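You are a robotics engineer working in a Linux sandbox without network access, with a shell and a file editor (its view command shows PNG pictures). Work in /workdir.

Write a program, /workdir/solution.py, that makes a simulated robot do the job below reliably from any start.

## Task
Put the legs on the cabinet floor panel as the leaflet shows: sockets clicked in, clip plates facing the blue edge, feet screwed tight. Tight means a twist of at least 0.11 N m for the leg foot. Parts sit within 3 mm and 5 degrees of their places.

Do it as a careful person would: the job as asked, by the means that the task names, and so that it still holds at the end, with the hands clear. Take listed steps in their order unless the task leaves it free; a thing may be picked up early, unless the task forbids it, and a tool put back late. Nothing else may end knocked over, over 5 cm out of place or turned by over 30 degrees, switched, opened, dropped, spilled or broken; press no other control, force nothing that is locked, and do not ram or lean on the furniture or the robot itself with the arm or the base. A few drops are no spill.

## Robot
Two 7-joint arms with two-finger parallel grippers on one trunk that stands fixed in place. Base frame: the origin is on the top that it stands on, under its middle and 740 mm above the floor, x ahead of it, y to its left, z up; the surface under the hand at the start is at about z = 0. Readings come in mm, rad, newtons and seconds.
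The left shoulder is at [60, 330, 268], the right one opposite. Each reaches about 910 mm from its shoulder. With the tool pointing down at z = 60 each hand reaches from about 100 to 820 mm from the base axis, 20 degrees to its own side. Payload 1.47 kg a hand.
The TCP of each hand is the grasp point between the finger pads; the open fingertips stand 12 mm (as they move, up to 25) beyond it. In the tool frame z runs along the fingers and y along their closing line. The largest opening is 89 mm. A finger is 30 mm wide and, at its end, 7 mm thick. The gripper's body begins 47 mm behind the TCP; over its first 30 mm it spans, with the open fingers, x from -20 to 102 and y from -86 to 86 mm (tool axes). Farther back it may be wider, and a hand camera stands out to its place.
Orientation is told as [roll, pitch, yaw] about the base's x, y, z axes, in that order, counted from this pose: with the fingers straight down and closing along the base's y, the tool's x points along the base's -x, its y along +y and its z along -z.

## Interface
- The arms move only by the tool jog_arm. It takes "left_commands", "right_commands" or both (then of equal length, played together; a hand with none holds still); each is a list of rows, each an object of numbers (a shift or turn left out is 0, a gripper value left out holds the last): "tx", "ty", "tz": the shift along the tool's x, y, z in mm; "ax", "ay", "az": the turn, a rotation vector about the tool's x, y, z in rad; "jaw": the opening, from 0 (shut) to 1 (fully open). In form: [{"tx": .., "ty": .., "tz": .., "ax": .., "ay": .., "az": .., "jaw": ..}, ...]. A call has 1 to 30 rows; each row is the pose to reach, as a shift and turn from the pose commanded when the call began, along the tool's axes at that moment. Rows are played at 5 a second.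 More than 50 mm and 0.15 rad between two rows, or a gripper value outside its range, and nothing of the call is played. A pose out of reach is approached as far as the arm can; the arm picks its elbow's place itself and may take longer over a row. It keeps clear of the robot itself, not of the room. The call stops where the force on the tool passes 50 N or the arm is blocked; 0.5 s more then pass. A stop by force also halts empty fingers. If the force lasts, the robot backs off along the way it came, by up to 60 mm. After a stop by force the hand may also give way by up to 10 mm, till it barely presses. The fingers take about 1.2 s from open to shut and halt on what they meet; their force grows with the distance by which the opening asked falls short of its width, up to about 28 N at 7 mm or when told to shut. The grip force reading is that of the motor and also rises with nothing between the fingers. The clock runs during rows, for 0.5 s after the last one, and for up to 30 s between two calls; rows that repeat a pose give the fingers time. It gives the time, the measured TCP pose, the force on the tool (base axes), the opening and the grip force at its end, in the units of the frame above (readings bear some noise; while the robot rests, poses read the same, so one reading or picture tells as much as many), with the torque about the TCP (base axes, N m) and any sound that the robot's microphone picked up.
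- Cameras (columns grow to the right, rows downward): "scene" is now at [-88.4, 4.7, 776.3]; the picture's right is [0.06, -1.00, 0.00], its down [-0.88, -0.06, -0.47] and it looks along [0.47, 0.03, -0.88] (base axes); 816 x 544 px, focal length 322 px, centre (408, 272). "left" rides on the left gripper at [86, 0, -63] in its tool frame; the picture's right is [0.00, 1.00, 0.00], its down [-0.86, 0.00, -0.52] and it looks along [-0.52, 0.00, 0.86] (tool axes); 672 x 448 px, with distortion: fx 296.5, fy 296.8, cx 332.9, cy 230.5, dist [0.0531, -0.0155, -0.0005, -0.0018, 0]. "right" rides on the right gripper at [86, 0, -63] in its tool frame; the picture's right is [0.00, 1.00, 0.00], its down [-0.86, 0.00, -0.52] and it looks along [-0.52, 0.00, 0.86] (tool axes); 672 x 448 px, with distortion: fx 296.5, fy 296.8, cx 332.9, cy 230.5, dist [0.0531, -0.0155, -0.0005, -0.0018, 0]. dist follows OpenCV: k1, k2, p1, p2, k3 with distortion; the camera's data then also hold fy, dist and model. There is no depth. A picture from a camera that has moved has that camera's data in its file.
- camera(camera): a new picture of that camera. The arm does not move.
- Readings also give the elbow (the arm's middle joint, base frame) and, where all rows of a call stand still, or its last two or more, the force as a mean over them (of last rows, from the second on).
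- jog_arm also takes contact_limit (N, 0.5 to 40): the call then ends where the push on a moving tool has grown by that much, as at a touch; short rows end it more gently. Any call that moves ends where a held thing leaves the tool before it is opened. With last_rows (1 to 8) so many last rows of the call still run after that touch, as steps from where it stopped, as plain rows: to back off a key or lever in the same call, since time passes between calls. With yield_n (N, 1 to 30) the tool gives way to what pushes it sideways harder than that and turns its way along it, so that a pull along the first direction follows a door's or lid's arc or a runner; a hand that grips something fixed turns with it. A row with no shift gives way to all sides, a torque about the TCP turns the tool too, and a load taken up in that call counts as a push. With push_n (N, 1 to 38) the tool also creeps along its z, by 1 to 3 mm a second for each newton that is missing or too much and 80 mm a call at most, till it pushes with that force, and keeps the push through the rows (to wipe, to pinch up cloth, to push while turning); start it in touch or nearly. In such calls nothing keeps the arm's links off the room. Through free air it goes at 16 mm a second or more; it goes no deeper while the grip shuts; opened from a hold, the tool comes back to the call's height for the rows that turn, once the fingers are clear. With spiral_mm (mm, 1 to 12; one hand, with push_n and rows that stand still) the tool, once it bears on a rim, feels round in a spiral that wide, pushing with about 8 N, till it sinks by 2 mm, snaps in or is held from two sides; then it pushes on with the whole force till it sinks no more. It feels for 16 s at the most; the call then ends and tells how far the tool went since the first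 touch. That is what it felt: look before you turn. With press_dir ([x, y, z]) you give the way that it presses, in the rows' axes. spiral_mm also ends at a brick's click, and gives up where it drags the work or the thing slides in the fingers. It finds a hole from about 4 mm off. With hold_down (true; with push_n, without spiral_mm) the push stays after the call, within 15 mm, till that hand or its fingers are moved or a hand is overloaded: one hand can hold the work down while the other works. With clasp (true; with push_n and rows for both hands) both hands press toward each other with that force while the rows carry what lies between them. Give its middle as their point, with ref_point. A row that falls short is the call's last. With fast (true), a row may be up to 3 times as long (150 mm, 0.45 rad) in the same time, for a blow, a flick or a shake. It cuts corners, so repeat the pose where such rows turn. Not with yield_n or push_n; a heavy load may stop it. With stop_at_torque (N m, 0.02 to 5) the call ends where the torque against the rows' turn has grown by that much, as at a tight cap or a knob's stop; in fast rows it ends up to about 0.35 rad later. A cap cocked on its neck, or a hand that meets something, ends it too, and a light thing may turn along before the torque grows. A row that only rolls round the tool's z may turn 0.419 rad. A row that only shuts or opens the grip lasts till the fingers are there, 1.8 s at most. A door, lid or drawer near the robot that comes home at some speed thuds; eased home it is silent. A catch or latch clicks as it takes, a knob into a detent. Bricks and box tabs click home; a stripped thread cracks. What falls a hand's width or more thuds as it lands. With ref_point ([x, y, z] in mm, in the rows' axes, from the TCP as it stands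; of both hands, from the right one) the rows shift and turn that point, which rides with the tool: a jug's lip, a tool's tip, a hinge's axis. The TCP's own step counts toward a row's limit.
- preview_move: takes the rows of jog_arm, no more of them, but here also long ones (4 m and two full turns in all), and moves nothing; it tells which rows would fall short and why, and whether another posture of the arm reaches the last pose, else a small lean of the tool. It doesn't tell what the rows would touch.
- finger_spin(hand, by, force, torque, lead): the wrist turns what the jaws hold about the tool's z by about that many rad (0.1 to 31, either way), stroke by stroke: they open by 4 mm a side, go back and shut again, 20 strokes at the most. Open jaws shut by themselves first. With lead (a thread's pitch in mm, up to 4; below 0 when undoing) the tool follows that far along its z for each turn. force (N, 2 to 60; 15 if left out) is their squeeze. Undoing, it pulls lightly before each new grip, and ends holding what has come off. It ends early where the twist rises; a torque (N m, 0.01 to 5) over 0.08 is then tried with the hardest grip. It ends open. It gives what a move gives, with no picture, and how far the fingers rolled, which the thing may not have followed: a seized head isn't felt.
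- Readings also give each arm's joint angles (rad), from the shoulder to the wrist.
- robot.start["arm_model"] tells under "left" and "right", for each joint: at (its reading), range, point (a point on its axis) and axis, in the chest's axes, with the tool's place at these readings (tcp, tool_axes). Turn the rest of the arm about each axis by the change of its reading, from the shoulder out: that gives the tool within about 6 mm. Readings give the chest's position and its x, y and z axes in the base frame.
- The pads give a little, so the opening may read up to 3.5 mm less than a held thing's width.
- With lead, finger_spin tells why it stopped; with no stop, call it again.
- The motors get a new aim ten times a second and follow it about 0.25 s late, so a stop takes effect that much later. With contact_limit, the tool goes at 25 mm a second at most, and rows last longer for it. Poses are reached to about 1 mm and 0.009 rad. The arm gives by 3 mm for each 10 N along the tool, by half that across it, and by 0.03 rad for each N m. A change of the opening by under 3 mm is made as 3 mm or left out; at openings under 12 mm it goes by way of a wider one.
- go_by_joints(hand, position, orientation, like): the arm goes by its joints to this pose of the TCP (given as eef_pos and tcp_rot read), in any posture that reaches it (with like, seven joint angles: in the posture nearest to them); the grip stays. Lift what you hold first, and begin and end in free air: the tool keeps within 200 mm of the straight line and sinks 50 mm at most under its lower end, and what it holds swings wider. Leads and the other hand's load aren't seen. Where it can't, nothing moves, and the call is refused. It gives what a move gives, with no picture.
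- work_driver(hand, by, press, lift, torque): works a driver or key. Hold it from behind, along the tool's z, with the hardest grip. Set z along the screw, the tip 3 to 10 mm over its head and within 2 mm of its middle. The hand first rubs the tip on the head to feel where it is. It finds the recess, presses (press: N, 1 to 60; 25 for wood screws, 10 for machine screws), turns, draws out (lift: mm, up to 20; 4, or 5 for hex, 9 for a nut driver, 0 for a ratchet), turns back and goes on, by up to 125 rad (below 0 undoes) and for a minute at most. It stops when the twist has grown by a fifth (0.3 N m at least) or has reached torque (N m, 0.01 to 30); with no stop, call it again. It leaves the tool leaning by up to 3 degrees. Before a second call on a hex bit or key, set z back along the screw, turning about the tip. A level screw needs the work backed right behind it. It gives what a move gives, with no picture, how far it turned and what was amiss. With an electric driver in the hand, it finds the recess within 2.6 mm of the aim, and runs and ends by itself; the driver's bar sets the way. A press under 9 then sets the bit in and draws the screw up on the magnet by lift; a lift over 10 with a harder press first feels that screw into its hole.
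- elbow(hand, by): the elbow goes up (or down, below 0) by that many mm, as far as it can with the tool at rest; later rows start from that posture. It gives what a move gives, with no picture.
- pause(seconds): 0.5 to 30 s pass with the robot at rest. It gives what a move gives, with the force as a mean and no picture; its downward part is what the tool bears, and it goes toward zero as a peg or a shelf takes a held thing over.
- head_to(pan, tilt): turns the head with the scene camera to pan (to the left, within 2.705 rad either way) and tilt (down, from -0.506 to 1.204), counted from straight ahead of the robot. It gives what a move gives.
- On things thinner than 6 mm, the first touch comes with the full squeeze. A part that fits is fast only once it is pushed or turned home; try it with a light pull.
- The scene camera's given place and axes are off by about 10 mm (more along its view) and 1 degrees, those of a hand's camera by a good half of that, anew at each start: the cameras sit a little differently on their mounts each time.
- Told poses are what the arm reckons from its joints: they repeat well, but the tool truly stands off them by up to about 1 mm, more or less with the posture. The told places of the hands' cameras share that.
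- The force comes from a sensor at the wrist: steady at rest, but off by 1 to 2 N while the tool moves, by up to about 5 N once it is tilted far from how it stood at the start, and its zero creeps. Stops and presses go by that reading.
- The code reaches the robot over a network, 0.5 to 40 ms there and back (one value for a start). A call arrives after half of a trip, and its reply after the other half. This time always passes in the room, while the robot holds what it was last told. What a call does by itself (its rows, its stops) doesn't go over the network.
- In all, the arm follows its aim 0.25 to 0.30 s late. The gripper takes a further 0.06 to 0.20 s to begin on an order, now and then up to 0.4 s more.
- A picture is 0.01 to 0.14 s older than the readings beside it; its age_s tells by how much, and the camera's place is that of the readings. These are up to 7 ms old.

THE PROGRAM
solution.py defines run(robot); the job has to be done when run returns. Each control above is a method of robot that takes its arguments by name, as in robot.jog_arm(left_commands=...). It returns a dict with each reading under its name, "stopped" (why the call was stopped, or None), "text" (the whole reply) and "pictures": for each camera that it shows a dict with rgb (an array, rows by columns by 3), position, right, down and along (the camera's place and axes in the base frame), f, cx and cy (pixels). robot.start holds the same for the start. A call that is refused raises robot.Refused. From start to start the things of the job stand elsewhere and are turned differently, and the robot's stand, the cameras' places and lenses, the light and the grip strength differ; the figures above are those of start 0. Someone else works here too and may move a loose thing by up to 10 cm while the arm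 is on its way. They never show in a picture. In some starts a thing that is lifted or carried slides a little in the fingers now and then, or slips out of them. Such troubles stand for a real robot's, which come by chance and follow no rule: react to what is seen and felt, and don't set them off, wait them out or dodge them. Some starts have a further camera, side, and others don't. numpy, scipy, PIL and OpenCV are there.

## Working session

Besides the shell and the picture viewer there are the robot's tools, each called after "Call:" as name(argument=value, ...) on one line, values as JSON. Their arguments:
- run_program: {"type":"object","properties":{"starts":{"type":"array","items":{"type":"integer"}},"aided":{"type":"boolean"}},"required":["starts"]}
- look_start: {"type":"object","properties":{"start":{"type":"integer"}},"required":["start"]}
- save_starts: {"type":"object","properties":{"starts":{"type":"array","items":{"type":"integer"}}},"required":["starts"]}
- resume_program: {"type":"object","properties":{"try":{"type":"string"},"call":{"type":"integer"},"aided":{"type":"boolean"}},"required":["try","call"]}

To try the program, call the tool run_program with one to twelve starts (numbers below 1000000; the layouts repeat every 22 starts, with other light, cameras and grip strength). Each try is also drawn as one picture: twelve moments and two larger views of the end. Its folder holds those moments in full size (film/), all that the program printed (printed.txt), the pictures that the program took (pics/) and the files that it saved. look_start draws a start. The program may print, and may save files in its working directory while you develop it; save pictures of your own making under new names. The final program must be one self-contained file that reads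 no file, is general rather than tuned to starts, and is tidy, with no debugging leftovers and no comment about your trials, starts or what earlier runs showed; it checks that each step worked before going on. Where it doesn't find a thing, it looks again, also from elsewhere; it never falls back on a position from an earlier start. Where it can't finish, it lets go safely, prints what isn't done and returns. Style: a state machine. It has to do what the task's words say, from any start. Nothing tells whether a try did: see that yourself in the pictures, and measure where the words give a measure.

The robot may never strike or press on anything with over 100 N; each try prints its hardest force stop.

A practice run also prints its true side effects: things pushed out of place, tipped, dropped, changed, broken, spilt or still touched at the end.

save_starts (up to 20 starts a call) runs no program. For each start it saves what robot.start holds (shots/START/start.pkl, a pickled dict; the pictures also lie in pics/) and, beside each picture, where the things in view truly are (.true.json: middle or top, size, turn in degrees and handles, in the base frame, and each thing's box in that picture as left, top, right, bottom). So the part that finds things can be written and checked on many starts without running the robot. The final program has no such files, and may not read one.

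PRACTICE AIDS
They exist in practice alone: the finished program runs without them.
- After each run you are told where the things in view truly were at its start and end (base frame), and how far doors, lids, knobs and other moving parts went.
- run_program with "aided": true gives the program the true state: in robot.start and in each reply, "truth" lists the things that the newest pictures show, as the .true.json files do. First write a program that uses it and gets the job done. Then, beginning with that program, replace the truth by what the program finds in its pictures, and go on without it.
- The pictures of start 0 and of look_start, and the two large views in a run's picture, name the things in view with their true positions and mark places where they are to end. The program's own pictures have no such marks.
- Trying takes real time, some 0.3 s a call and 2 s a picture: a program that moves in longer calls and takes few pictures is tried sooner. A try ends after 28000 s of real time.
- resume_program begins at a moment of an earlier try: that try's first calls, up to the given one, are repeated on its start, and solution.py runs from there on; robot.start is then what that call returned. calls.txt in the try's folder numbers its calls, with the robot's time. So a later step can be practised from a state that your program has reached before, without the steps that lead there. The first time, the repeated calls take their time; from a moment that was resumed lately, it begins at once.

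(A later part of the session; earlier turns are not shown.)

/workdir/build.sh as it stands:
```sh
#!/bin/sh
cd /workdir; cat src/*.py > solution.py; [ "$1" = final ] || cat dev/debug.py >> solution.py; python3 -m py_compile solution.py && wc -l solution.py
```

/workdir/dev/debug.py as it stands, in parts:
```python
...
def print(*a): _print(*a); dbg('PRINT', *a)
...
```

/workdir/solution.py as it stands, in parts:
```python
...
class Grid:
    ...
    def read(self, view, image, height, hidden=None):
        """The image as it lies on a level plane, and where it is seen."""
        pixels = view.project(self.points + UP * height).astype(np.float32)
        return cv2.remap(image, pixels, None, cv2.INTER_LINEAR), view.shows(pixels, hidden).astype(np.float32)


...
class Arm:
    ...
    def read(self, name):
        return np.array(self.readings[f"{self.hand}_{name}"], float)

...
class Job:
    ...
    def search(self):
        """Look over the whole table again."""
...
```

```bash
cd /workdir && cat src/d_panel.py src/e_find.py
```

```text
# ----------------------------------------------------------------------------------- the panel

def balance(views, spots, colour):
    """Set each camera's gain so that most of these spots come out in this colour."""
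    for eye in {view.eye for view in views}:
        colours = np.vstack([view.aim(eye.mount).colours(spots) for view in views if view.eye is eye])
        if len(colours) > 30:
            eye.gain = colour / np.median(colours + 0.5, 0)
    for view in views:
        view.refresh()


def search_panel(views):
    """Rough pose of the bright wooden rectangle in these views, and how well it stands out."""
    balance(views, block(np.arange(100, 450, 10), np.arange(-500, 501, 10), [0]), TABLE_COLOUR)
    grid = Grid((350, 0), 500, 5)
    total, seen = 0, 1e-3
    for view in views:
        pale_wood = ramp(view.warm / np.maximum(view.bright, 0.34), 0.08, 0.2) * ramp(view.bright, 0.62, 0.88)
        value, shown = grid.read(view, pale_wood, PANEL_TOP)
        total, seen = total + value * shown, seen + shown
    shade = ((total - 0.45 * seen) / np.maximum(seen, 1)).astype(np.float32)
    offsets = Grid((0, 0), 290, 5).points
    best = (-1.0, None)
    for yaw in np.arange(-90, 90, 2) * DEG:
        beyond = (np.abs(offsets @ rot_z(yaw))[..., :2] - PANEL_HALF).max(-1)
        inside, around = beyond < 0, (beyond > 0) & (beyond < 40)
        score = cv2.filter2D(shade, -1, inside / inside.sum() - around / around.sum(), borderType=cv2.BORDER_CONSTANT)
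        cell = np.unravel_index(score.argmax(), score.shape)
        if score[cell] > best[0]:
            best = (score[cell], frame(grid.points[cell], rot_z(yaw)))
    return best[1], best[0]


def panel_outline():
    """Points on the holes' rims and the panel's edges, their normals into the wood, and which are edges."""
    points = [circle(HOLE_RADIUS, PANEL_TOP, 32) + (*hole, 0) for hole in HOLES]
    normals = [circle(1, 0, 32)] * 4
    long_side = np.linspace(-190, 190, 36)
    short_side = np.r_[np.linspace(-132, -36, 12), np.linspace(36, 132, 12)]
    for sign in (-1, 1):
        x, y = sign * PANEL_HALF
        points += [block([x], long_side, [PANEL_TOP]), block(short_side, [y], [PANEL_TOP])]
        normals += [np.tile([-sign, 0, 0], (36, 1)), np.tile([0, -sign, 0], (24, 1))]
    points = np.vstack(points)
    return points, np.vstack(normals), np.arange(len(points)) >= 4 * 32


PANEL_POINTS, PANEL_NORMALS, PANEL_EDGE = panel_outline()


def match_panel(view, panel, reach, hidden=None):
    """Indices of the outline points that the view shows, the pixels found for them, and their normals."""
    points, inward = apply(panel, PANEL_POINTS), PANEL_NORMALS @ panel[:3, :3].T
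    pixels = view.project(points)
    along = unit(view.project(points + np.cross(UP, inward)) - pixels)
    normals = np.stack([-along[:, 1], along[:, 0]], 1)
    normals *= np.sign(((view.project(points + inward) - pixels) * normals).sum(1))[:, None]
    side_face_seen = PANEL_EDGE & (((view.centre - points) * inward).sum(1) < -10)
    near = np.linalg.norm(points - view.centre, axis=1) < 640
    use = np.flatnonzero(view.shows(pixels, hidden) & near & ~side_face_seen)
    offsets, rise = view.find_edges(view.bright, pixels[use], normals[use], reach)
    good = rise > 0.04
    return use[good], (pixels[use] + normals[use] * offsets[:, None])[good], normals[use][good]


def calibrate(views, panel):
    """Fit the panel's pose and the cameras' mounts to the panel's outline.

    Gives the panel's pose and the share of the outline points found that agree with the fit."""
    eyes = list(dict.fromkeys(view.eye for view in views))
    slots = [3 + 6 * eyes.index(view.eye) for view in views]
    values = np.concatenate([panel[:2, 3], [yaw_of(panel)]] + [eye.mount for eye in eyes])
    spread = np.tile([6, 6, 6, 0.012, 0.012, 0.012], len(eyes))

    def pose_of(v):
        return frame((v[0], v[1], 0), rot_z(v[2]))

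    def misses(v, matches):
        points = apply(pose_of(v), PANEL_POINTS)
        return np.concatenate([((view.aim(v[slot:slot + 6]).project(points[use]) - found) * normals).sum(1)
                               for view, slot, (use, found, normals) in zip(views, slots, matches)] + [v[3:] / spread])

    for reach in (16, 10, 5, 3, 2.5):
        matches = [match_panel(view.aim(values[slot:slot + 6]), pose_of(values), reach)
                   for view, slot in zip(views, slots)]
        fit = least_squares(misses, values, args=(matches,), loss="cauchy", f_scale=reach / 6, x_scale="jac",
                            max_nfev=10)
        values = fit.x
    for index, eye in enumerate(eyes):
        eye.mount = values[3 + 6 * index:9 + 6 * index]
    panel, middle = pose_of(values), np.linspace(-100, 100, 12)
    balance(views, apply(panel, block(middle, middle, [PANEL_TOP])), PANEL_COLOUR)
    return panel, np.mean(np.abs(fit.fun) < 1)


def refit_panel(view, panel, near, hidden):
    """The panel's pose as this one view shows it, true above all close to the given point."""
    spread, values = np.array([1.5, 1.5, 0.25, 0.003]), np.zeros(4)

    def pose_of(v):
        return frame(near + v[:3], rot_z(v[3])) @ frame(-near) @ panel

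    def misses(v, use, found, normals):
        points = apply(pose_of(v), PANEL_POINTS[use])
        weight = 0.4 / np.hypot(1, np.linalg.norm(points - near, axis=1) / 90)
        return np.r_[((view.project(points) - found) * normals).sum(1) * weight, 0.3 * v / spread]

    for reach in (5, 2.5):
        values = least_squares(misses, values, args=match_panel(view, pose_of(values), reach, hidden),
                               loss="cauchy", f_scale=reach / 10, x_scale=spread, max_nfev=10).x
    return pose_of(values)


def face_blue_edge(views, panel):
    """The panel's pose, turned if need be so that the blue edge, with FRONT printed along it, lies at -x."""
    ink = {}
    for sign in (-1, 1):
        strip = apply(panel, block(sign * np.arange(102, 132), np.arange(-40, 40), [PANEL_TOP]))
        shares = []
        for view in views:
            pixels = view.project(strip)
            if view.shows(pixels).mean() > 0.9:
                values = sample(view.bright, pixels[view.shows(pixels)])
                shares.append(np.mean(values < 0.7 * np.percentile(values, 80)))
        ink[sign] = np.median(shares) if shares else 0.0
    return panel if ink[-1] >= ink[1] else panel @ frame(axes=rot_z(np.pi))
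# ------------------------------------------------------------------------------- finding parts

def outline(view, pieces, pose, hidden):
    """Points on the silhouette of these pieces, with their pixels and outward normals."""
    points, normals, hulls = [], [], []
    for piece in pieces:
        pixels = view.project(apply(pose, piece))
        order = cv2.convexHull(pixels.astype(np.float32), returnPoints=False)[:, 0]
        sides = np.roll(pixels[order], -1, 0) - pixels[order]
        outward = unit(sides[:, ::-1] * (1, -1))
        hulls.append((outward, (outward * pixels[order]).sum(1)))
        lengths = np.r_[0, np.cumsum(np.linalg.norm(sides, axis=1))]
        at = np.interp(np.arange(1, lengths[-1], max(2.5, lengths[-1] / 150)), lengths, np.arange(len(lengths)))
        side, share = at.astype(int), (at % 1)[:, None]
        points.append(piece[order[side]] * (1 - share) + piece[np.roll(order, -1)[side]] * share)
        normals.append(outward[side])
    points, normals = np.vstack(points), np.vstack(normals)
    pixels = view.project(apply(pose, points))
    free = np.all([((pixels + normals * step) @ outward.T - levels).max(1) > 0
                   for outward, levels in hulls for step in (0.5, 2.5)], 0)
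    shown = free & view.shows(pixels, hidden)
    return points[shown], pixels[shown], normals[shown], shown.sum() / max(free.sum(), 1)


def match_outline(view, hidden, kind, pose, reach):
    """Points of the outline, their normals, how far along those an edge was found and how sharp it is."""
    points, pixels, normals, shown = outline(view, kind.pieces, pose, hidden)
    offsets, rise = view.find_edges(view.warm + kind.darkness * view.bright, pixels, normals, reach)
    return points, normals, (pixels * normals).sum(1) + offsets, rise, shown


def fit_part(looks, kind, pose, pivot, spread, reaches=(8, 5, 3, 2.5)):
    """Move a pose till the part's outline lies on edges; the score is high where it does, with no wood inside.

    A look is a view with the mask of what is hidden in it. The pose shifts and turns in the pivot
    frame; spread tells how far it may be off along each of the six freedoms."""
    spread, values, local = np.array(spread, float), np.zeros(6), inverse(pivot) @ pose

    def moved(v):
        return pivot @ frame(v[:3] * spread[:3], turn(v[3:] * spread[3:])) @ local

    def misses(v):
        at = moved(v)
        return np.concatenate([(view.project(apply(at, points)) * normals).sum(1) - found
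                               for (view, _), (points, normals, found, _, _) in zip(looks, matches)])

    for reach in reaches:
        matches = [match_outline(view, hidden, kind, moved(values), reach) for view, hidden in looks]
        rise, shown = np.concatenate([match[3] for match in matches]), np.mean([match[4] for match in matches])
        if len(rise) < 12:
            return Part(kind, pose, 0.0, shown, np.inf)
        strength, miss = ramp(rise, 0.02, max(0.05, 0.6 * np.median(rise))), misses(values)
        slopes = np.stack([(misses(values + 0.01 * step) - miss) / 0.01 for step in np.eye(6)], 1)
        change = np.zeros(6)
        for scale in reach * np.array([1, 0.5, 0.25, 0.2, 0.2]):
            weight = 0.5 * strength / (1 + ((miss + slopes @ change) / scale) ** 2)
            change = -np.linalg.solve((slopes.T * weight) @ slopes + np.eye(6), slopes.T @ (weight * miss) + values)
        values = values + change
    pose, agreement = moved(values), np.mean(strength * ramp(-np.abs(misses(values)), -1.6, -0.8))
    not_wood = np.mean([mean_at(view, 1 - view.wood, apply(pose, kind.inner), view.fingers) for view, _ in looks])
    return Part(kind, pose, agreement * not_wood * ramp(shown, 0.1, 0.25), shown,
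                np.linalg.norm(pose[:3, 3] - looks[0][0].centre) / max(shown, 0.05))


def ranked(parts):
    return sorted(parts, key=lambda part: -part.score)


def mean_at(view, image, points, hidden):
    """The image's mean at these sets of points; it shrinks where few of a set are shown."""
    pixels = view.project(points)
    shown = view.shows(pixels, hidden)
    return (sample(image, pixels) * shown).sum(-1) / np.maximum(shown.sum(-1), 0.35 * shown.shape[-1])


def right_tone(view, kind, marks, hidden):
    return ramp(mean_at(view, view.dark if kind.darkness > 0 else view.light, marks, hidden), 0.4, 0.8)


def likeness(view, kind, places, axes, hidden):
    """How well the colours agree with a part of this kind at each of these places."""
    not_wood = mean_at(view, 1 - view.wood, places[:, None] + kind.inner @ axes.T, hidden)
    return not_wood * right_tone(view, kind, places[:, None] + kind.marks @ axes.T, hidden)


def propose(view, kind, spots, hidden):
    """Poses, standing on some of these spots, at which the colours agree with the kind."""
    if kind is CLIP:
        spots = spots[mean_at(view, view.light, spots[:, None] + circle(22, 19, 12), hidden) > 0.4]
        spots = spots[mean_at(view, view.light, spots[:, None] + circle(5, 10, 5), hidden) < 0.4]
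        yaws = np.arange(0, 360, 10) * DEG
    else:
        spots = spots[mean_at(view, 1 - view.wood, spots[:, None] + kind.inner[::7], hidden) > 0.6]
        yaws = [0.0]
    if not len(spots):
        return []
    scores = np.stack([likeness(view, kind, spots, rot_z(yaw), hidden) for yaw in yaws], 1)
    best, poses = scores.max(1), []
    while best.max() > (0.5 if kind is CLIP else 0.7) and len(poses) < 12:
        index = best.argmax()
        near = np.linalg.norm(spots - spots[index], axis=1) < 18
        poses.append(frame(spots[near & (best > best[index] - 0.02)].mean(0), rot_z(yaws[scores[index].argmax()])))
        best[near] = 0
    return poses


def fit_resting(view, kind, pose, hidden):
    """Fit a part that rests on the table or the panel; a standing leg may lean on something."""
    looks, upright = [(view, hidden)], stands(pose)
    twist = 0 if upright and kind in (SOCKET, FOOT) else 0.3
    fit = fit_part(looks, kind, pose, frame(apply(pose, UP * kind.height / 2)), (8, 8, 0, 0, 0, twist))
    if kind is LEG and upright and fit.score < 0.6:
        leaning = fit_part(looks, kind, pose, pose, (8, 8, 0, 0.05, 0.05, twist))
        if leaning.score > fit.score + 0.15:
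            at_grip = apply(leaning.pose, UP * (LEG.tips + 12))
            return replace(leaning, pose=frame((*at_grip[:2], pose[2, 3]), rot_z(yaw_of(leaning.pose))))
    return fit


def find_parts(view, spots, hidden):
    """The parts that this view shows standing on any of the spots."""
    guesses = [fit_resting(view, kind, pose, hidden) for kind in KINDS for pose in propose(view, kind, spots, hidden)]
    for part in guesses:
        tone = right_tone(view, part.kind, apply(part.pose, part.kind.marks), hidden)
        part.score *= tone * ramp(part.shown, 0.2, 0.45)
    parts, taken = [], np.zeros(hidden.shape, np.uint8)
    for part in ranked(guesses):
        cover = view.cover(part.pieces())
        if part.score > 0.5 and (cover & taken).sum() < 0.5 * cover.sum():
            parts.append(part)
            taken |= cover
    return parts


def square_yaw(view, pose, hidden):
    """The pose of a socket, turned so that its axes run along the sides of its square hole."""
    patch = block(np.arange(9, 17.1, 0.5), np.linspace(-9, 9, 13), (SOCKET.height,))
    pixels = view.project(np.stack([apply(pose, patch @ rot_z(yaw).T) for yaw in np.arange(360) * DEG]))
    shade = np.log(sample(view.bright, pixels) + 0.05).reshape(360, -1, 13)
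    shown = view.shows(pixels, hidden).reshape(360, -1, 13)
    steps = (np.diff(shade, axis=1) * shown[:, 1:] * shown[:, :-1]).mean(2)
    score = (steps ** 2).sum(1).reshape(4, 90).sum(0)
    near = score.argmax() + np.arange(-10, 11)
    weight = np.clip(score[near % 90] - 0.85 * score.max(), 0, None) + 1e-9
    return pose @ frame(axes=rot_z(weight @ near / weight.sum() * DEG))


def find_lumps(looks, spots):
    """Places among the spots on which all the looks that show them agree that something lies."""
    points, votes, seen = spots + UP * 15, 0, 0
    for view, hidden in looks:
        pixels = view.project(points)
        shown = view.shows(pixels, hidden) & (np.linalg.norm(points - view.centre, axis=1) < 1.9 * view.centre[2])
        votes, seen = votes + shown * (1 - sample(view.wood, pixels)), seen + shown
    filled, lumps = spots[(votes > 0.8 * seen) & (seen > 1)][:3000], []
    while len(filled):
        apart = np.linalg.norm(filled[:, None, :2] - filled[:, :2], axis=-1)
        core = apart[(apart < 25).sum(1).argmax()]
        if (core < 25).sum() < 22:
            break
        lump = filled[core < 25].mean(0)
        for _ in range(3):
            lump = filled[np.linalg.norm(filled - lump, axis=1) < 55].mean(0)
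        lumps.append(lump)
        filled = filled[(np.linalg.norm(filled - lump, axis=1) > 55) & (core > 25)]
    return lumps


def fit_fallen(looks, kind, thing, room):
    """Fit a part that lies in any way, somewhere near this thing."""
    def evidence(view, hidden):
        beside = room.beside_table(view)
        pale_backdrop = view.light * (view.cover(room.standing, 6) | beside)
        image = 1 - view.wood - (0.15 if kind is CLIP else 0.6) * pale_backdrop - 0.2 * beside
        return cv2.GaussianBlur(np.where(hidden, 0.7, image), (0, 0), 3)

    images = [(view, evidence(view, hidden)) for view, hidden in looks]
    spots = block(np.arange(-42, 43, 7), np.arange(-42, 43, 7), (0, PANEL_TOP / 2, PANEL_TOP))
    spots += thing.middle() * (1, 1, 0)
    for part in room.parts:
        spots = spots[(part.hole is None) | (part.gaps(spots + UP * 12) > 10)]

    def guess(axes):
        pose = kind.resting(axes, np.zeros(3))
        points = spots[:, None] + apply(pose, kind.corners[::len(kind.corners) // 40])
        scores = np.mean([sample(image, view.project(points), 0.7).mean(-1) for view, image in images], 0)
        return Part(kind, shifted(pose, spots[scores.argmax()]), scores.max())

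    def fit(part, reaches, spin=0):
        pose = part.pose @ frame(axes=rot_z(spin * DEG))
        part = fit_part(looks, kind, pose, frame(part.middle()), (10, 10, 8, 0.2, 0.2, 0.2), reaches)
        return replace(part, score=part.score * (room.beyond_rim(part.middle()) < 8))

    rough = [fit(thing, (8, 5))] if thing.kind is kind else []
    for lie in kind.falls:
        yaws = np.arange(0, 360 if kind is CLIP or abs(lie[2, 2]) < 0.99 else 1, 20) * DEG
        rough += [fit(part, (14, 8, 5)) for part in ranked(guess(rot_z(yaw) @ lie) for yaw in yaws)[:10]]
    return ranked(fit(part, (8, 5, 3, 2.5), spin) for part in ranked(rough)[:4]
                  for spin in ((0, 30, 60) if kind is LEG else (0,)))[0]
```

```bash
cd /workdir && ./build.sh final && python3 - <<'E'
import ast,re,collections
s=open('solution.py').read(); t=ast.parse(s)
words=collections.Counter(re.findall(r'[A-Za-z_]\w*',s))
names=[n.name for n in ast.walk(t) if isinstance(n,(ast.FunctionDef,ast.ClassDef))]
names+=[x.id for n in t.body if isinstance(n,ast.Assign) for g in n.targets for x in ast.walk(g) if isinstance(x,ast.Name)]
names+=[a.asname or a.name for n in t.body if isinstance(n,(ast.Import,ast.ImportFrom)) for a in n.names]
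print('unused:',[n for n in names if words[n]<2 and not n.startswith('__')])
for f in ast.walk(t):
    if isinstance(f,ast.FunctionDef):
        st={x.id for x in ast.walk(f) if isinstance(x,ast.Name) and isinstance(x.ctx,ast.Store)}; ld={x.id for x in ast.walk(f) if isinstance(x,ast.Name) and isinstance(x.ctx,ast.Load)}
        if st-ld-{'_'}: print('unused local',f.name,st-ld-{'_'})
print('long lines',sum(len(l)>120 for l in s.splitlines()))
print([ (i+1,l.strip()) for i,l in enumerate(s.splitlines()) if re.search(r'open\(.*[\'"]|pickle|truth|debug|dbg|trial|layout|print\(',l)])
E
grep -n -B3 "^# -----" solution.py | grep -v "^--" | awk -F'[-:]' '{print}' | cut -c1-60 | head -50; md5sum solution.py
```

```text
2276 solution.py
unused: []
long lines 0
[(1735, 'print("Setback:", setback)'), (1738, 'print("Not done: " + ", ".join(steps) if steps else "All parts are fitted.")')]
18-from scipy.spatial import ConvexHull
19-from scipy.spatial.transform import Rotation
20-
21:# -------------------------------------------------------
151-        return gaps
152-
153-
154:# ------------------------------------------------------
283-    return pieces
284-
285-
286:# ------------------------------------------------------
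412-        return cv2.remap(image, pixels, None, cv2.INTER_
413-
414-
415:# ------------------------------------------------------
539-                shares.append(np.mean(values < 0.7 * np.
540-        ink[sign] = np.median(shares) if shares else 0.0
541-    return panel if ink[-1] >= ink[1] else panel @ frame
542:# ------------------------------------------------------
740-                  for spin in ((0, 30, 60) if kind is LE
741-
742-
743:# ------------------------------------------------------
905-                self.parts.append(stray)
906-
907-
908:# ------------------------------------------------------
1022-    return np.vstack([arm_balls(hand, posture(hand, pos
1023-
1024-
1025:# -----------------------------------------------------
1329-            self.move(goal)
1330-
1331-
1332:# -----------------------------------------------------
1696-    return None
1697-
1698-
1699:# -----------------------------------------------------
84cd2d8a7795c3ae783ba54477a1d1d1  solution.py
```

```bash
cd /workdir && printf '\n\n' >> src/d_panel.py && ./build.sh final && sed -n 539,546p solution.py | cut -c1-110 && cp solution.py solution_final_v44.py.txt && md5sum solution.py
```

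```text
2278 solution.py
                shares.append(np.mean(values < 0.7 * np.percentile(values, 80)))
        ink[sign] = np.median(shares) if shares else 0.0
    return panel if ink[-1] >= ink[1] else panel @ frame(axes=rot_z(np.pi))


# ------------------------------------------------------------------------------- finding parts

def outline(view, pieces, pose, hidden):
da41e8435fbf758ae4af5bdd7bb2f742  solution.py
```

Call:
run_program(starts=[442,444,446,447,448,449,451,452,455,458,460,461])

```text
start 442: the program ran to its end; ended at 1931 s after 1094 calls; force stops 0; side effects: none; picture: runs/044_start442/film.png
truly, at the start (base frame, mm): cabinet leg middle [345.0, 343.0, 52.0], turned 61.0 degrees; toe kick clip middle [81.0, 164.0, 10.0], turned 157.0 degrees; cabinet leg middle [526.0, -429.0, 52.0], turned 163.0 degrees; toe kick clip middle [130.0, -52.0, 10.0], turned -134.0 degrees; cabinet leg middle [470.0, 431.0, 52.0], turned -172.0 degrees; cabinet leg middle [418.0, -321.0, 52.0], turned -75.0 degrees; leg socket middle [340.0, 435.0, 18.0], turned -13.0 degrees; leg foot middle [427.0, 358.0, 19.0], turned 7.0 degrees; leg socket middle [522.0, -332.0, 18.0], turned -152.0 degrees; leg foot middle [245.0, -376.0, 19.0], turned 176.0 degrees; leg socket middle [571.0, 327.0, 18.0], turned 61.0 degrees; leg foot middle [210.0, 313.0, 19.0], turned 118.0 degrees; leg socket middle [383.0, -236.0, 18.0], turned 180.0 degrees; leg foot middle [198.0, -257.0, 19.0], turned -56.0 degrees; leaflet middle [558.0, 1.0, 133.0], turned -91.0 degrees
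truly, at the end (base frame, mm): cabinet leg middle [395.0, 160.0, 78.0], turned -15.0 degrees; toe kick clip middle [219.0, 160.0, 53.0], turned -89.0 degrees; cabinet leg middle [395.0, -120.0, 78.0], turned -63.0 degrees; toe kick clip middle [219.0, -120.0, 53.0], turned 88.0 degrees; cabinet leg middle [225.0, 160.0, 78.0], turned 148.0 degrees; cabinet leg middle [225.0, -120.0, 78.0], turned -2.0 degrees; leg socket middle [395.0, 160.0, 26.0], turned 167.0 degrees; leg foot middle [225.0, 160.0, 125.0], turned -55.0 degrees; leg socket middle [395.0, -120.0, 26.0], turned -62.0 degrees; leg foot middle [225.0, -120.0, 125.0], turned -95.0 degrees; leg socket middle [225.0, 160.0, 26.0], turned -30.0 degrees; leg foot middle [395.0, 160.0, 125.0], turned -4.0 degrees; leg socket middle [225.0, -120.0, 26.0], turned -90.0 degrees; leg foot middle [395.0, -120.0, 125.0], turned 36.0 degrees
All parts are fitted.

start 444: the program ran to its end; ended at 1374 s after 710 calls; force stops 0; side effects: none; picture: runs/044_start444/film.png
truly, at the start (base frame, mm): cabinet leg middle [367.0, 271.0, 52.0], turned -121.0 degrees; toe kick clip middle [336.0, 466.0, 10.0], turned -141.0 degrees; cabinet leg middle [397.0, -464.0, 52.0], turned 175.0 degrees; toe kick clip middle [291.0, -284.0, 10.0], turned -164.0 degrees; cabinet leg middle [305.0, 339.0, 52.0], turned -41.0 degrees; cabinet leg middle [509.0, -455.0, 52.0], turned -110.0 degrees; leg socket middle [119.0, -8.0, 18.0], turned 58.0 degrees; leg foot middle [407.0, 379.0, 19.0], turned -91.0 degrees; leg socket middle [435.0, -264.0, 18.0], turned 67.0 degrees; leg foot middle [170.0, -480.0, 19.0], turned -51.0 degrees; leg socket middle [250.0, 215.0, 18.0], turned 15.0 degrees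; leg foot middle [613.0, 293.0, 19.0], turned -84.0 degrees; leg socket middle [361.0, -375.0, 18.0], turned -160.0 degrees; leg foot middle [169.0, -212.0, 19.0], turned 50.0 degrees; leaflet middle [605.0, -55.0, 133.0], turned -91.0 degrees
truly, at the end (base frame, mm): cabinet leg middle [275.0, 110.0, 78.0], turned 103.0 degrees; toe kick clip middle [269.0, -170.0, 53.0], turned -90.0 degrees; cabinet leg middle [445.0, -170.0, 78.0], turned -34.0 degrees; toe kick clip middle [269.0, 110.0, 53.0], turned -90.0 degrees; cabinet leg middle [445.0, 110.0, 78.0], turned -114.0 degrees; cabinet leg middle [275.0, -170.0, 78.0], turned -72.0 degrees; leg socket middle [445.0, -170.0, 26.0], turned 148.0 degrees; leg foot middle [275.0, 110.0, 125.0], turned -154.0 degrees; leg socket middle [445.0, 110.0, 26.0], turned -112.0 degrees; leg foot middle [445.0, -170.0, 125.0], turned -173.0 degrees; leg socket middle [275.0, 110.0, 26.0], turned -75.0 degrees; leg foot middle [445.0, 110.0, 125.0], turned 154.0 degrees; leg socket middle [275.0, -170.0, 26.0], turned -70.0 degrees; leg foot middle [275.0, -170.0, 125.0], turned -75.0 degrees
All parts are fitted.

start 446: the program ran to its end; ended at 1543 s after 846 calls; force stops 0; side effects: none; picture: runs/044_start446/film.png
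truly, at the start (base frame, mm): cabinet leg middle [372.0, 326.0, 52.0], turned -124.0 degrees; toe kick clip middle [142.0, 255.0, 10.0], turned 71.0 degrees; cabinet leg middle [323.0, -265.0, 52.0], turned 77.0 degrees; toe kick clip middle [250.0, -363.0, 10.0], turned -88.0 degrees; cabinet leg middle [570.0, 281.0, 52.0], turned -157.0 degrees; cabinet leg middle [530.0, -510.0, 52.0], turned -51.0 degrees; leg socket middle [483.0, 258.0, 18.0], turned -148.0 degrees; leg foot middle [367.0, 455.0, 19.0], turned 71.0 degrees; leg socket middle [419.0, -377.0, 18.0], turned 164.0 degrees; leg foot middle [290.0, -471.0, 19.0], turned -77.0 degrees; leg socket middle [97.0, 106.0, 18.0], turned 136.0 degrees; leg foot middle [270.0, 191.0, 19.0], turned -149.0 degrees; leg socket middle [384.0, -556.0, 18.0], turned -132.0 degrees; leg foot middle [248.0, -287.0, 19.0], turned -19.0 degrees; leaflet middle [614.0, -41.0, 133.0], turned -87.0 degrees
truly, at the end (base frame, mm): cabinet leg middle [275.0, 110.0, 78.0], turned 137.0 degrees; toe kick clip middle [269.0, 110.0, 53.0], turned -89.0 degrees; cabinet leg middle [445.0, 110.0, 78.0], turned 30.0 degrees; toe kick clip middle [268.0, -171.0, 53.0], turned -89.0 degrees; cabinet leg middle [275.0, -170.0, 78.0], turned -108.0 degrees; cabinet leg middle [445.0, -170.0, 78.0], turned 44.0 degrees; leg socket middle [445.0, 110.0, 26.0], turned 122.0 degrees; leg foot middle [275.0, -170.0, 125.0], turned 101.0 degrees; leg socket middle [275.0, -170.0, 26.0], turned -106.0 degrees; leg foot middle [445.0, -170.0, 125.0], turned 71.0 degrees; leg socket middle [445.0, -170.0, 26.0], turned -134.0 degrees; leg foot middle [445.0, 110.0, 125.0], turned 134.0 degrees; leg socket middle [275.0, 110.0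, 26.0], turned -131.0 degrees; leg foot middle [275.0, 110.0, 125.0], turned -6.0 degrees
All parts are fitted.

start 447: the program ran to its end; ended at 1765 s after 976 calls; force stops 0; side effects: none; picture: runs/044_start447/film.png
truly, at the start (base frame, mm): cabinet leg middle [520.0, 398.0, 52.0], turned -94.0 degrees; toe kick clip middle [637.0, 418.0, 10.0], turned 129.0 degrees; cabinet leg middle [455.0, -351.0, 52.0], turned 34.0 degrees; toe kick clip middle [79.0, -231.0, 10.0], turned 143.0 degrees; cabinet leg middle [416.0, 450.0, 52.0], turned -150.0 degrees; cabinet leg middle [614.0, -319.0, 52.0], turned 69.0 degrees; leg socket middle [190.0, 275.0, 18.0], turned 7.0 degrees; leg foot middle [98.0, 34.0, 19.0], turned -85.0 degrees; leg socket middle [303.0, -182.0, 18.0], turned -36.0 degrees; leg foot middle [204.0, -248.0, 19.0], turned 25.0 degrees; leg socket middle [329.0, 571.0, 18.0], turned -139.0 degrees; leg foot middle [322.0, 452.0, 19.0], turned 143.0 degrees; leg socket middle [514.0, -182.0, 18.0], turned -20.0 degrees; leg foot middle [343.0, -293.0, 19.0], turned 52.0 degrees; leaflet middle [615.0, 88.0, 133.0], turned -92.0 degrees
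truly, at the end (base frame, mm): cabinet leg middle [274.0, 210.0, 78.0], turned -139.0 degrees; toe kick clip middle [267.0, 210.0, 53.0], turned -91.0 degrees; cabinet leg middle [275.0, -70.0, 78.0], turned 67.0 degrees; toe kick clip middle [268.0, -69.0, 53.0], turned -91.0 degrees; cabinet leg middle [445.0, 210.0, 78.0], turned 80.0 degrees; cabinet leg middle [445.0, -70.0, 78.0], turned 143.0 degrees; leg socket middle [445.0, 210.0, 26.0], turned -98.0 degrees; leg foot middle [275.0, -70.0, 125.0], turned -56.0 degrees; leg socket middle [445.0, -70.0, 26.0], turned 54.0 degrees; leg foot middle [445.0, 210.0, 125.0], turned -97.0 degrees; leg socket middle [275.0, 210.0, 26.0], turned 131.0 degrees; leg foot middle [274.0, 210.0, 125.0], turned 68.0 degrees; leg socket middle [275.0, -70.0, 26.0], turned 69.0 degrees; leg foot middle [445.0, -70.0, 125.0], turned 149.0 degrees
Setback: the leg slipped out of the fingers
All parts are fitted.

start 448: the program ran to its end; ended at 1623 s after 935 calls; force stops 0; side effects: none; picture: runs/044_start448/film.png
truly, at the start (base frame, mm): cabinet leg middle [578.0, 497.0, 52.0], turned 105.0 degrees; toe kick clip middle [258.0, 510.0, 10.0], turned -5.0 degrees; cabinet leg middle [531.0, -253.0, 52.0], turned 169.0 degrees; toe kick clip middle [214.0, -371.0, 10.0], turned -179.0 degrees; cabinet leg middle [419.0, 309.0, 52.0], turned 97.0 degrees; cabinet leg middle [618.0, -209.0, 52.0], turned -121.0 degrees; leg socket middle [425.0, 498.0, 18.0], turned 24.0 degrees; leg foot middle [190.0, 113.0, 19.0], turned -111.0 degrees; leg foot middle [212.0, -284.0, 19.0], turned 100.0 degrees; leg socket middle [322.0, 352.0, 18.0], turned -91.0 degrees; leg foot middle [221.0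, 315.0, 19.0], turned -105.0 degrees; leg socket middle [301.0, -270.0, 18.0], turned -64.0 degrees; leg foot middle [502.0, -385.0, 19.0], turned -111.0 degrees; leaflet middle [612.0, 50.0, 133.0], turned -88.0 degrees
truly, at the end (base frame, mm): cabinet leg middle [275.0, 210.0, 78.0], turned 22.0 degrees; toe kick clip middle [268.0, 210.0, 53.0], turned -91.0 degrees; cabinet leg middle [275.0, -70.0, 78.0], turned -158.0 degrees; toe kick clip middle [268.0, -70.0, 53.0], turned -91.0 degrees; cabinet leg middle [445.0, 210.0, 78.0], turned -3.0 degrees; cabinet leg middle [445.0, -70.0, 78.0], turned -4.0 degrees; leg socket middle [275.0, 210.0, 26.0], turned -66.0 degrees; leg foot middle [275.0, -70.0, 125.0], turned -68.0 degrees; leg socket middle [445.0, -70.0, 26.0], turned 178.0 degrees; leg foot middle [445.0, 210.0, 125.0], turned -23.0 degrees; leg socket middle [445.0, 210.0, 26.0], turned 179.0 degrees; leg foot middle [275.0, 210.0, 125.0], turned 118.0 degrees; leg socket middle [275.0, -70.0, 26.0], turned 24.0 degrees; leg foot middle [445.0, -70.0, 125.0], turned 8.0 degrees
truly, parts that move: jack handle turns from 0 (shut) to 40 (open) degrees: -0 at the start, -0 to -0 on the way, -0 at the end
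All parts are fitted.

start 449: the program ran to its end; ended at 1420 s after 758 calls; force stops 0; side effects: none; picture: runs/044_start449/film.png
truly, at the start (base frame, mm): cabinet leg middle [198.0, 393.0, 52.0], turned -123.0 degrees; toe kick clip middle [33.0, 100.0, 10.0], turned 111.0 degrees; cabinet leg middle [351.0, -199.0, 53.0], turned 75.0 degrees; toe kick clip middle [243.0, -236.0, 10.0], turned 66.0 degrees; cabinet leg middle [251.0, 252.0, 52.0], turned 171.0 degrees; cabinet leg middle [365.0, -457.0, 52.0], turned -69.0 degrees; leg socket middle [406.0, 269.0, 18.0], turned -64.0 degrees; leg foot middle [242.0, 484.0, 19.0], turned -122.0 degrees; leg foot middle [11.0, -175.0, 19.0], turned -79.0 degrees; leg socket middle [505.0, 492.0, 18.0], turned 138.0 degrees; leg foot middle [67.0, 197.0, 19.0], turned -131.0 degrees; leg socket middle [453.0, -301.0, 18.0], turned -110.0 degrees; leg foot middle [372.0, -346.0, 19.0], turned 91.0 degrees; leaflet middle [570.0, 19.0, 133.0], turned -87.0 degrees
truly, at the end (base frame, mm): cabinet leg middle [395.0, 160.0, 78.0], turned 97.0 degrees; toe kick clip middle [219.0, -120.0, 53.0], turned -89.0 degrees; cabinet leg middle [225.0, 160.0, 78.0], turned 51.0 degrees; toe kick clip middle [218.0, 160.0, 53.0], turned -91.0 degrees; cabinet leg middle [225.0, -120.0, 78.0], turned 158.0 degrees; cabinet leg middle [395.0, -120.0, 78.0], turned 24.0 degrees; leg socket middle [395.0, -120.0, 26.0], turned -64.0 degrees; leg foot middle [225.0, 160.0, 125.0], turned 146.0 degrees; leg socket middle [395.0, 160.0, 26.0], turned 9.0 degrees; leg foot middle [395.0, -120.0, 125.0], turned -82.0 degrees; leg socket middle [225.0, 160.0, 26.0], turned 53.0 degrees; leg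 foot middle [395.0, 160.0, 125.0], turned -103.0 degrees; leg socket middle [225.0, -120.0, 26.0], turned -20.0 degrees; leg foot middle [225.0, -120.0, 125.0], turned 149.0 degrees
All parts are fitted.

start 451: the program ran to its end; ended at 1791 s after 1014 calls; force stops 0; side effects: none; picture: runs/044_start451/film.png
truly, at the start (base frame, mm): cabinet leg middle [383.0, 615.0, 52.0], turned 101.0 degrees; toe kick clip middle [165.0, 398.0, 10.0], turned 128.0 degrees; cabinet leg middle [324.0, -237.0, 52.0], turned -45.0 degrees; toe kick clip middle [55.0, -132.0, 10.0], turned 94.0 degrees; cabinet leg middle [182.0, 552.0, 52.0], turned 80.0 degrees; cabinet leg middle [53.0, -204.0, 52.0], turned -85.0 degrees; leg socket middle [292.0, 568.0, 18.0], turned -23.0 degrees; leg foot middle [53.0, 228.0, 19.0], turned -119.0 degrees; leg socket middle [231.0, -320.0, 18.0], turned -106.0 degrees; leg foot middle [144.0, -68.0, 19.0], turned -55.0 degrees; leg socket middle [540.0, 462.0, 18.0], turned -110.0 degrees; leg foot middle [72.0, 432.0, 19.0], turned 33.0 degrees; leg socket middle [240.0, -168.0, 18.0], turned -82.0 degrees; leg foot middle [411.0, -185.0, 19.0], turned -70.0 degrees; leaflet middle [525.0, 131.0, 133.0], turned -93.0 degrees
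truly, at the end (base frame, mm): cabinet leg middle [345.0, 30.0, 78.0], turned 156.0 degrees; toe kick clip middle [169.0, 311.0, 53.0], turned -93.0 degrees; cabinet leg middle [175.0, 30.0, 78.0], turned 6.0 degrees; toe kick clip middle [168.0, 30.0, 53.0], turned -90.0 degrees; cabinet leg middle [345.0, 310.0, 78.0], turned 154.0 degrees; cabinet leg middle [175.0, 310.0, 78.0], turned 163.0 degrees; leg socket middle [345.0, 30.0, 26.0], turned -22.0 degrees; leg foot middle [345.0, 30.0, 125.0], turned 134.0 degrees; leg socket middle [175.0, 310.0, 26.0], turned -105.0 degrees; leg foot middle [175.0, 30.0, 125.0], turned 77.0 degrees; leg socket middle [345.0, 310.0, 26.0], turned 66.0 degrees; leg foot middle [175.0, 310.0, 125.0], turned -58.0 degrees; leg socket middle [175.0, 30.0, 26.0], turned -82.0 degrees; leg foot middle [345.0, 310.0, 125.0], turned -132.0 degrees
Setback: go_by_joints was refused: it found no way there; nothing moved
Setback: the leg slipped out of the fingers
Setback: the leg slipped out of the fingers
Setback: the left arm would fall short
Setback: the left arm would fall short
Setback: the left arm would fall short
Not done: clip 1

start 452: the program ran to its end; ended at 1678 s after 960 calls; force stops 0; side effects: none; picture: runs/044_start452/film.png
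truly, at the start (base frame, mm): cabinet leg middle [352.0, 261.0, 52.0], turned -71.0 degrees; toe kick clip middle [358.0, 380.0, 10.0], turned 137.0 degrees; cabinet leg middle [386.0, -309.0, 52.0], turned 82.0 degrees; toe kick clip middle [265.0, -389.0, 10.0], turned -69.0 degrees; cabinet leg middle [603.0, 336.0, 52.0], turned -25.0 degrees; cabinet leg middle [86.0, -197.0, 52.0], turned -142.0 degrees; leg foot middle [139.0, 181.0, 19.0], turned -44.0 degrees; leg socket middle [286.0, -484.0, 18.0], turned -10.0 degrees; leg foot middle [182.0, -211.0, 19.0], turned 166.0 degrees; leg socket middle [519.0, 452.0, 18.0], turned 101.0 degrees; leg foot middle [182.0, 364.0, 19.0], turned 69.0 degrees; leg socket middle [289.0, -278.0, 18.0], turned -170.0 degrees; leg foot middle [421.0, -420.0, 19.0], turned 27.0 degrees; leaflet middle [578.0, 41.0, 133.0], turned -89.0 degrees
truly, at the end (base frame, mm): cabinet leg middle [395.0, 160.0, 78.0], turned 168.0 degrees; toe kick clip middle [219.0, 160.0, 53.0], turned -90.0 degrees; cabinet leg middle [225.0, -120.0, 78.0], turned 168.0 degrees; toe kick clip middle [218.0, -120.0, 53.0], turned -88.0 degrees; cabinet leg middle [225.0, 160.0, 78.0], turned -171.0 degrees; cabinet leg middle [395.0, -120.0, 78.0], turned -171.0 degrees; leg socket middle [395.0, 160.0, 26.0], turned 170.0 degrees; leg foot middle [225.0, 160.0, 125.0], turned -167.0 degrees; leg socket middle [225.0, -120.0, 26.0], turned 79.0 degrees; leg foot middle [395.0, -120.0, 125.0], turned 72.0 degrees; leg socket middle [225.0, 160.0, 26.0], turned 12.0 degrees; leg foot middle [395.0, 160.0, 125.0], turned -113.0 degrees; leg socket middle [395.0, -120.0, 26.0], turned -80.0 degrees; leg foot middle [225.0, -120.0, 125.0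], turned 85.0 degrees
Setback: the socket slipped out of the fingers
Setback: go_by_joints was refused: it found no way there; nothing moved
All parts are fitted.

start 455: the program ran to its end; ended at 1503 s after 860 calls; force stops 0; side effects: none; picture: runs/044_start455/film.png
truly, at the start (base frame, mm): cabinet leg middle [542.0, 438.0, 52.0], turned 61.0 degrees; toe kick clip middle [161.0, 235.0, 10.0], turned -54.0 degrees; cabinet leg middle [455.0, -250.0, 52.0], turned -13.0 degrees; toe kick clip middle [354.0, -286.0, 10.0], turned -77.0 degrees; cabinet leg middle [380.0, 318.0, 52.0], turned -7.0 degrees; cabinet leg middle [147.0, -227.0, 52.0], turned -98.0 degrees; leg socket middle [113.0, 61.0, 18.0], turned 20.0 degrees; leg foot middle [391.0, 423.0, 19.0], turned 29.0 degrees; leg socket middle [514.0, -509.0, 18.0], turned -60.0 degrees; leg foot middle [260.0, -442.0, 19.0], turned 170.0 degrees; leg socket middle [384.0, 229.0, 18.0], turned 63.0 degrees; leg foot middle [548.0, 261.0, 19.0], turned 143.0 degrees; leg socket middle [466.0, -371.0, 18.0], turned 34.0 degrees; leg foot middle [217.0, -329.0, 19.0], turned 68.0 degrees; leaflet middle [618.0, -98.0, 133.0], turned -92.0 degrees
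truly, at the end (base frame, mm): cabinet leg middle [275.0, 110.0, 78.0], turned 19.0 degrees; toe kick clip middle [268.0, 110.0, 53.0], turned -90.0 degrees; cabinet leg middle [275.0, -170.0, 78.0], turned 33.0 degrees; toe kick clip middle [268.0, -170.0, 53.0], turned -90.0 degrees; cabinet leg middle [445.0, 110.0, 78.0], turned -151.0 degrees; cabinet leg middle [445.0, -170.0, 78.0], turned -29.0 degrees; leg socket middle [275.0, 110.0, 26.0], turned -69.0 degrees; leg foot middle [445.0, 110.0, 125.0], turned -107.0 degrees; leg socket middle [445.0, 110.0, 26.0], turned 121.0 degrees; leg foot middle [275.0, -170.0, 125.0], turned -116.0 degrees; leg socket middle [445.0, -170.0, 26.0], turned 153.0 degrees; leg foot middle [275.0, 110.0, 125.0], turned 96.0 degrees; leg socket middle [275.0, -170.0, 26.0], turned 124.0 degrees; leg foot middle [445.0, -170.0, 125.0], turned -174.0 degrees
All parts are fitted.

start 458: the program ran to its end; ended at 1638 s after 950 calls; force stops 0; side effects: none; picture: runs/044_start458/film.png
truly, at the start (base frame, mm): cabinet leg middle [305.0, 485.0, 52.0], turned 33.0 degrees; toe kick clip middle [229.0, 412.0, 10.0], turned 2.0 degrees; cabinet leg middle [166.0, -310.0, 52.0], turned 117.0 degrees; toe kick clip middle [471.0, -240.0, 10.0], turned 35.0 degrees; cabinet leg middle [320.0, 382.0, 52.0], turned 165.0 degrees; cabinet leg middle [29.0, -112.0, 52.0], turned 73.0 degrees; leg socket middle [44.0, 224.0, 18.0], turned -169.0 degrees; leg socket middle [225.0, -145.0, 18.0], turned 78.0 degrees; leg foot middle [319.0, -382.0, 19.0], turned 176.0 degrees; leg socket middle [-15.0, 447.0, 18.0], turned 24.0 degrees; leg foot middle [441.0, 383.0, 19.0], turned 94.0 degrees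; leg socket middle [130.0, -177.0, 18.0], turned 52.0 degrees; leg foot middle [-23.0, -228.0, 19.0], turned -156.0 degrees; leaflet middle [507.0, 80.0, 133.0], turned -90.0 degrees
truly, at the end (base frame, mm): cabinet leg middle [175.0, 260.0, 78.0], turned -40.0 degrees; toe kick clip middle [168.0, 260.0, 53.0], turned -91.0 degrees; cabinet leg middle [345.0, -20.0, 78.0], turned -143.0 degrees; toe kick clip middle [169.0, -20.0, 53.0], turned -90.0 degrees; cabinet leg middle [345.0, 260.0, 78.0], turned 69.0 degrees; cabinet leg middle [175.0, -20.0, 78.0], turned -104.0 degrees; leg socket middle [345.0, 260.0, 26.0], turned -109.0 degrees; leg foot middle [345.0, 260.0, 125.0], turned 166.0 degrees; leg socket middle [175.0, -20.0, 26.0], turned 78.0 degrees; leg foot middle [175.0, -20.0, 125.0], turned -107.0 degrees; leg socket middle [345.0, -20.0, 26.0], turned 129.0 degrees; leg foot middle [175.0, 260.0, 125.0], turned 17.0 degrees; leg socket middle [175.0, 260.0, 26.0], turned -38.0 degrees; leg foot middle [345.0, -20.0, 125.0], turned 157.0 degrees
All parts are fitted.

start 460: the program ran to its end; ended at 1713 s after 972 calls; force stops 0; side effects: none; picture: runs/044_start460/film.png
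truly, at the start (base frame, mm): cabinet leg middle [440.0, 358.0, 52.0], turned -129.0 degrees; toe kick clip middle [90.0, 125.0, 10.0], turned -141.0 degrees; cabinet leg middle [485.0, -347.0, 52.0], turned -89.0 degrees; toe kick clip middle [595.0, -290.0, 10.0], turned 165.0 degrees; cabinet leg middle [473.0, 252.0, 52.0], turned 48.0 degrees; cabinet leg middle [649.0, -428.0, 52.0], turned -139.0 degrees; leg socket middle [204.0, 354.0, 18.0], turned -44.0 degrees; leg foot middle [337.0, 429.0, 19.0], turned 136.0 degrees; leg socket middle [372.0, -457.0, 18.0], turned 35.0 degrees; leg foot middle [464.0, -264.0, 19.0], turned -145.0 degrees; leg socket middle [383.0, 274.0, 18.0], turned 173.0 degrees; leg foot middle [271.0, 221.0, 19.0], turned 58.0 degrees; leg socket middle [208.0, -426.0, 18.0], turned -47.0 degrees; leg foot middle [304.0, -268.0, 19.0], turned -34.0 degrees; leaflet middle [630.0, -25.0, 133.0], turned -89.0 degrees
truly, at the end (base frame, mm): cabinet leg middle [275.0, 110.0, 78.0], turned 170.0 degrees; toe kick clip middle [269.0, -170.0, 53.0], turned -90.0 degrees; cabinet leg middle [275.0, -170.0, 78.0], turned -55.0 degrees; toe kick clip middle [269.0, 109.0, 53.0], turned -88.0 degrees; cabinet leg middle [445.0, 110.0, 78.0], turned -16.0 degrees; cabinet leg middle [445.0, -170.0, 78.0], turned -13.0 degrees; leg socket middle [445.0, 110.0, 26.0], turned 166.0 degrees; leg foot middle [275.0, -170.0, 125.0], turned 164.0 degrees; leg socket middle [275.0, -170.0, 26.0], turned 127.0 degrees; leg foot middle [445.0, -170.0, 125.0], turned 34.0 degrees; leg socket middle [445.0, -170.0, 26.0], turned -101.0 degrees; leg foot middle [445.0, 110.0, 125.0], turned -35.0 degrees; leg socket middle [275.0, 110.0,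 26.0], turned -8.0 degrees; leg foot middle [275.0, 110.0, 125.0], turned 24.0 degrees
Setback: the socket slipped out of the fingers
Setback: the leg slipped out of the fingers
All parts are fitted.

start 461: the program ran to its end; ended at 1435 s after 792 calls; force stops 0; side effects: none; picture: runs/044_start461/film.png
truly, at the start (base frame, mm): cabinet leg middle [291.0, 292.0, 52.0], turned 167.0 degrees; toe kick clip middle [463.0, 406.0, 10.0], turned 114.0 degrees; cabinet leg middle [626.0, -204.0, 52.0], turned -59.0 degrees; toe kick clip middle [165.0, -264.0, 10.0], turned -112.0 degrees; cabinet leg middle [466.0, 533.0, 52.0], turned 104.0 degrees; cabinet leg middle [325.0, -284.0, 52.0], turned 26.0 degrees; leg socket middle [282.0, 378.0, 18.0], turned -133.0 degrees; leg foot middle [67.0, 232.0, 19.0], turned -1.0 degrees; leg socket middle [455.0, -338.0, 18.0], turned 43.0 degrees; leg foot middle [418.0, -198.0, 19.0], turned -136.0 degrees; leg socket middle [363.0, 533.0, 18.0], turned 66.0 degrees; leg foot middle [213.0, 482.0, 19.0], turned 89.0 degrees; leg socket middle [338.0, -415.0, 18.0], turned 125.0 degrees; leg foot middle [612.0, -284.0, 19.0], turned 153.0 degrees; leaflet middle [617.0, 66.0, 133.0], turned -86.0 degrees
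truly, at the end (base frame, mm): cabinet leg middle [445.0, 210.0, 78.0], turned 46.0 degrees; toe kick clip middle [268.0, 210.0, 53.0], turned -90.0 degrees; cabinet leg middle [445.0, -70.0, 78.0], turned -49.0 degrees; toe kick clip middle [268.0, -70.0, 53.0], turned -91.0 degrees; cabinet leg middle [275.0, 210.0, 78.0], turned 66.0 degrees; cabinet leg middle [275.0, -70.0, 78.0], turned 124.0 degrees; leg socket middle [445.0, 210.0, 26.0], turned 48.0 degrees; leg foot middle [445.0, 210.0, 125.0], turned 43.0 degrees; leg socket middle [445.0, -70.0, 26.0], turned 133.0 degrees; leg foot middle [275.0, -70.0, 125.0], turned -108.0 degrees; leg socket middle [275.0, 210.0, 26.0], turned -23.0 degrees; leg foot middle [275.0, 210.0, 125.0], turned -2.0 degrees; leg socket middle [275.0, -70.0, 26.0], turned -145.0 degrees; leg foot middle [445.0, -70.0, 125.0], turned -88.0 degrees
All parts are fitted.
```

```bash
cd /workdir && md5sum solution.py && ls runs/044_start442 && wc -l runs/044_start442/calls.txt && sed -n 1,12p runs/044_start442/calls.txt | cut -c1-260 && ls runs/044_start442/pics | grep png | tr '\n' ' '; tail -40 runs/044_start451/calls.txt | cut -c1-220
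```

```text
da41e8435fbf758ae4af5bdd7bb2f742  solution.py
calls.txt
film
film.png
pics
printed.txt
solution.py
1094 runs/044_start442/calls.txt
1 1.4 s jog_arm
2 5.1 s go_by_joints
3 6.5 s jog_arm
4 10.0 s go_by_joints
5 11.2 s go_by_joints
6 11.3 s camera
7 12.9 s go_by_joints
8 12.9 s camera
9 14.5 s go_by_joints
10 14.5 s camera
11 15.9 s go_by_joints
12 16.0 s camera
000_left.png 000_right.png 000_scene.png 008_left.png 010_left.png 012_left.png 014_left.png 017_left.png 019_right.png 021_right.png 023_right.png 026_right.png 028_right.png 031_left.png 033_left.png 036_left.png 038_left.png 041_left.png 046_right.png 048_right.png 051_right.png 054_right.png 058_right.png 061_right.png 068_right.png 072_right.png 095_right.png 1000_left.png 1006_left.png 1008_left.png 101_right.png 104_right.png 113_right.png 1149_left.png 1152_left.png 1158_right.png 118_right.png 133_right.png 139_left.png 141_left.png 148_left.png 152_left.png 167_left.png 171_left.png 173_left.png 182_left.png 187_left.png 198_left.png 202_left.png 204_left.png 213_left.png 216_left.png 226_left.png 229_left.png 231_left.png 238_left.png 241_left.png 249_left.png 254_right.png 256_right.png 266_right.png 269_right.png 283_right.png 287_right.png 289_right.png 297_right.png 302_right.png 318_right.png 321_right.png 323_right.png 332_right.png 334_right.png 342_right.png 349_left.png 351_left.png 357_left.png 359_left.png 368_left.png 370_left.png 377_left.png 379_left.png 389_left.png 405_left.png 409_left.png 411_left.png 413_left.png 415_left.png 417_left.png 419_right.png 421_right.png 423_right.png 425_right.png 428_right.png 430_left.png 432_left.png 434_left.png 436_left.png 438_left.png 440_right.png 442_right.png 444_right.png 446_right.png 448_right.png 450_left.png 453_left.png 455_left.png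 457_left.png 459_left.png 461_right.png 463_right.png 465_right.png 467_right.png 469_right.png 471_left.png 473_left.png 475_left.png 477_left.png 479_left.png 481_right.png 484_right.png 486_right.png 488_right.png 490_right.png 492_left.png 494_left.png 496_left.png 498_left.png 500_left.png 502_right.png 504_right.png 506_right.png 508_right.png 510_right.png 514_right.png 518_right.png 522_right.png 527_right.png 534_right.png 541_right.png 547_left.png 549_left.png 551_left.png 553_left.png 555_left.png 557_right.png 559_right.png 561_right.png 563_right.png 565_right.png 569_right.png 575_right.png 580_right.png 586_right.png 588_right.png 594_right.png 598_right.png 607_right.png 622_right.png 627_left.png 629_left.png 636_left.png 638_left.png 720_left.png 725_right.png 727_right.png 733_right.png 737_right.png 745_right.png 747_right.png 754_right.png 756_right.png 840_right.png 844_right.png 846_right.png 856_right.png 859_right.png 867_right.png 869_right.png 875_right.png 877_right.png 972_right.png 977_left.png 979_left.png 985_left.png 988_left.png 998_left.png 974 1677.8 s jog_arm
975 1679.6 s jog_arm
976 1683.8 s jog_arm
977 1685.8 s jog_arm
978 1687.9 s jog_arm
979 1692.5 s jog_arm
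980 1696.7 s jog_arm
981 1701.0 s jog_arm
982 1706.0 s jog_arm
983 1710.2 s jog_arm
984 1714.3 s jog_arm
985 1717.3 s jog_arm
986 1718.5 s jog_arm
987 1722.7 s jog_arm
988 1724.6 s jog_arm
989 1726.6 s jog_arm
990 1730.7 s jog_arm
991 1734.9 s jog_arm
992 1739.1 s jog_arm
993 1743.3 s jog_arm
994 1747.4 s jog_arm
995 1751.6 s jog_arm
996 1754.8 s jog_arm
997 1756.0 s jog_arm
998 1760.2 s jog_arm
999 1762.1 s jog_arm
1000 1763.1 s jog_arm
1001 1764.1 s jog_arm
1002 1765.0 s jog_arm
1003 1767.0 s jog_arm
1004 1772.7 s jog_arm
1005 1774.3 s jog_arm
1006 1775.8 s jog_arm
1007 1775.9 s camera
1008 1777.6 s jog_arm
1009 1781.9 s go_by_joints
1010 1786.4 s jog_arm
1011 1786.4 s camera
1012 1788.8 s jog_arm
1013 1791.4 s go_by_joints
```

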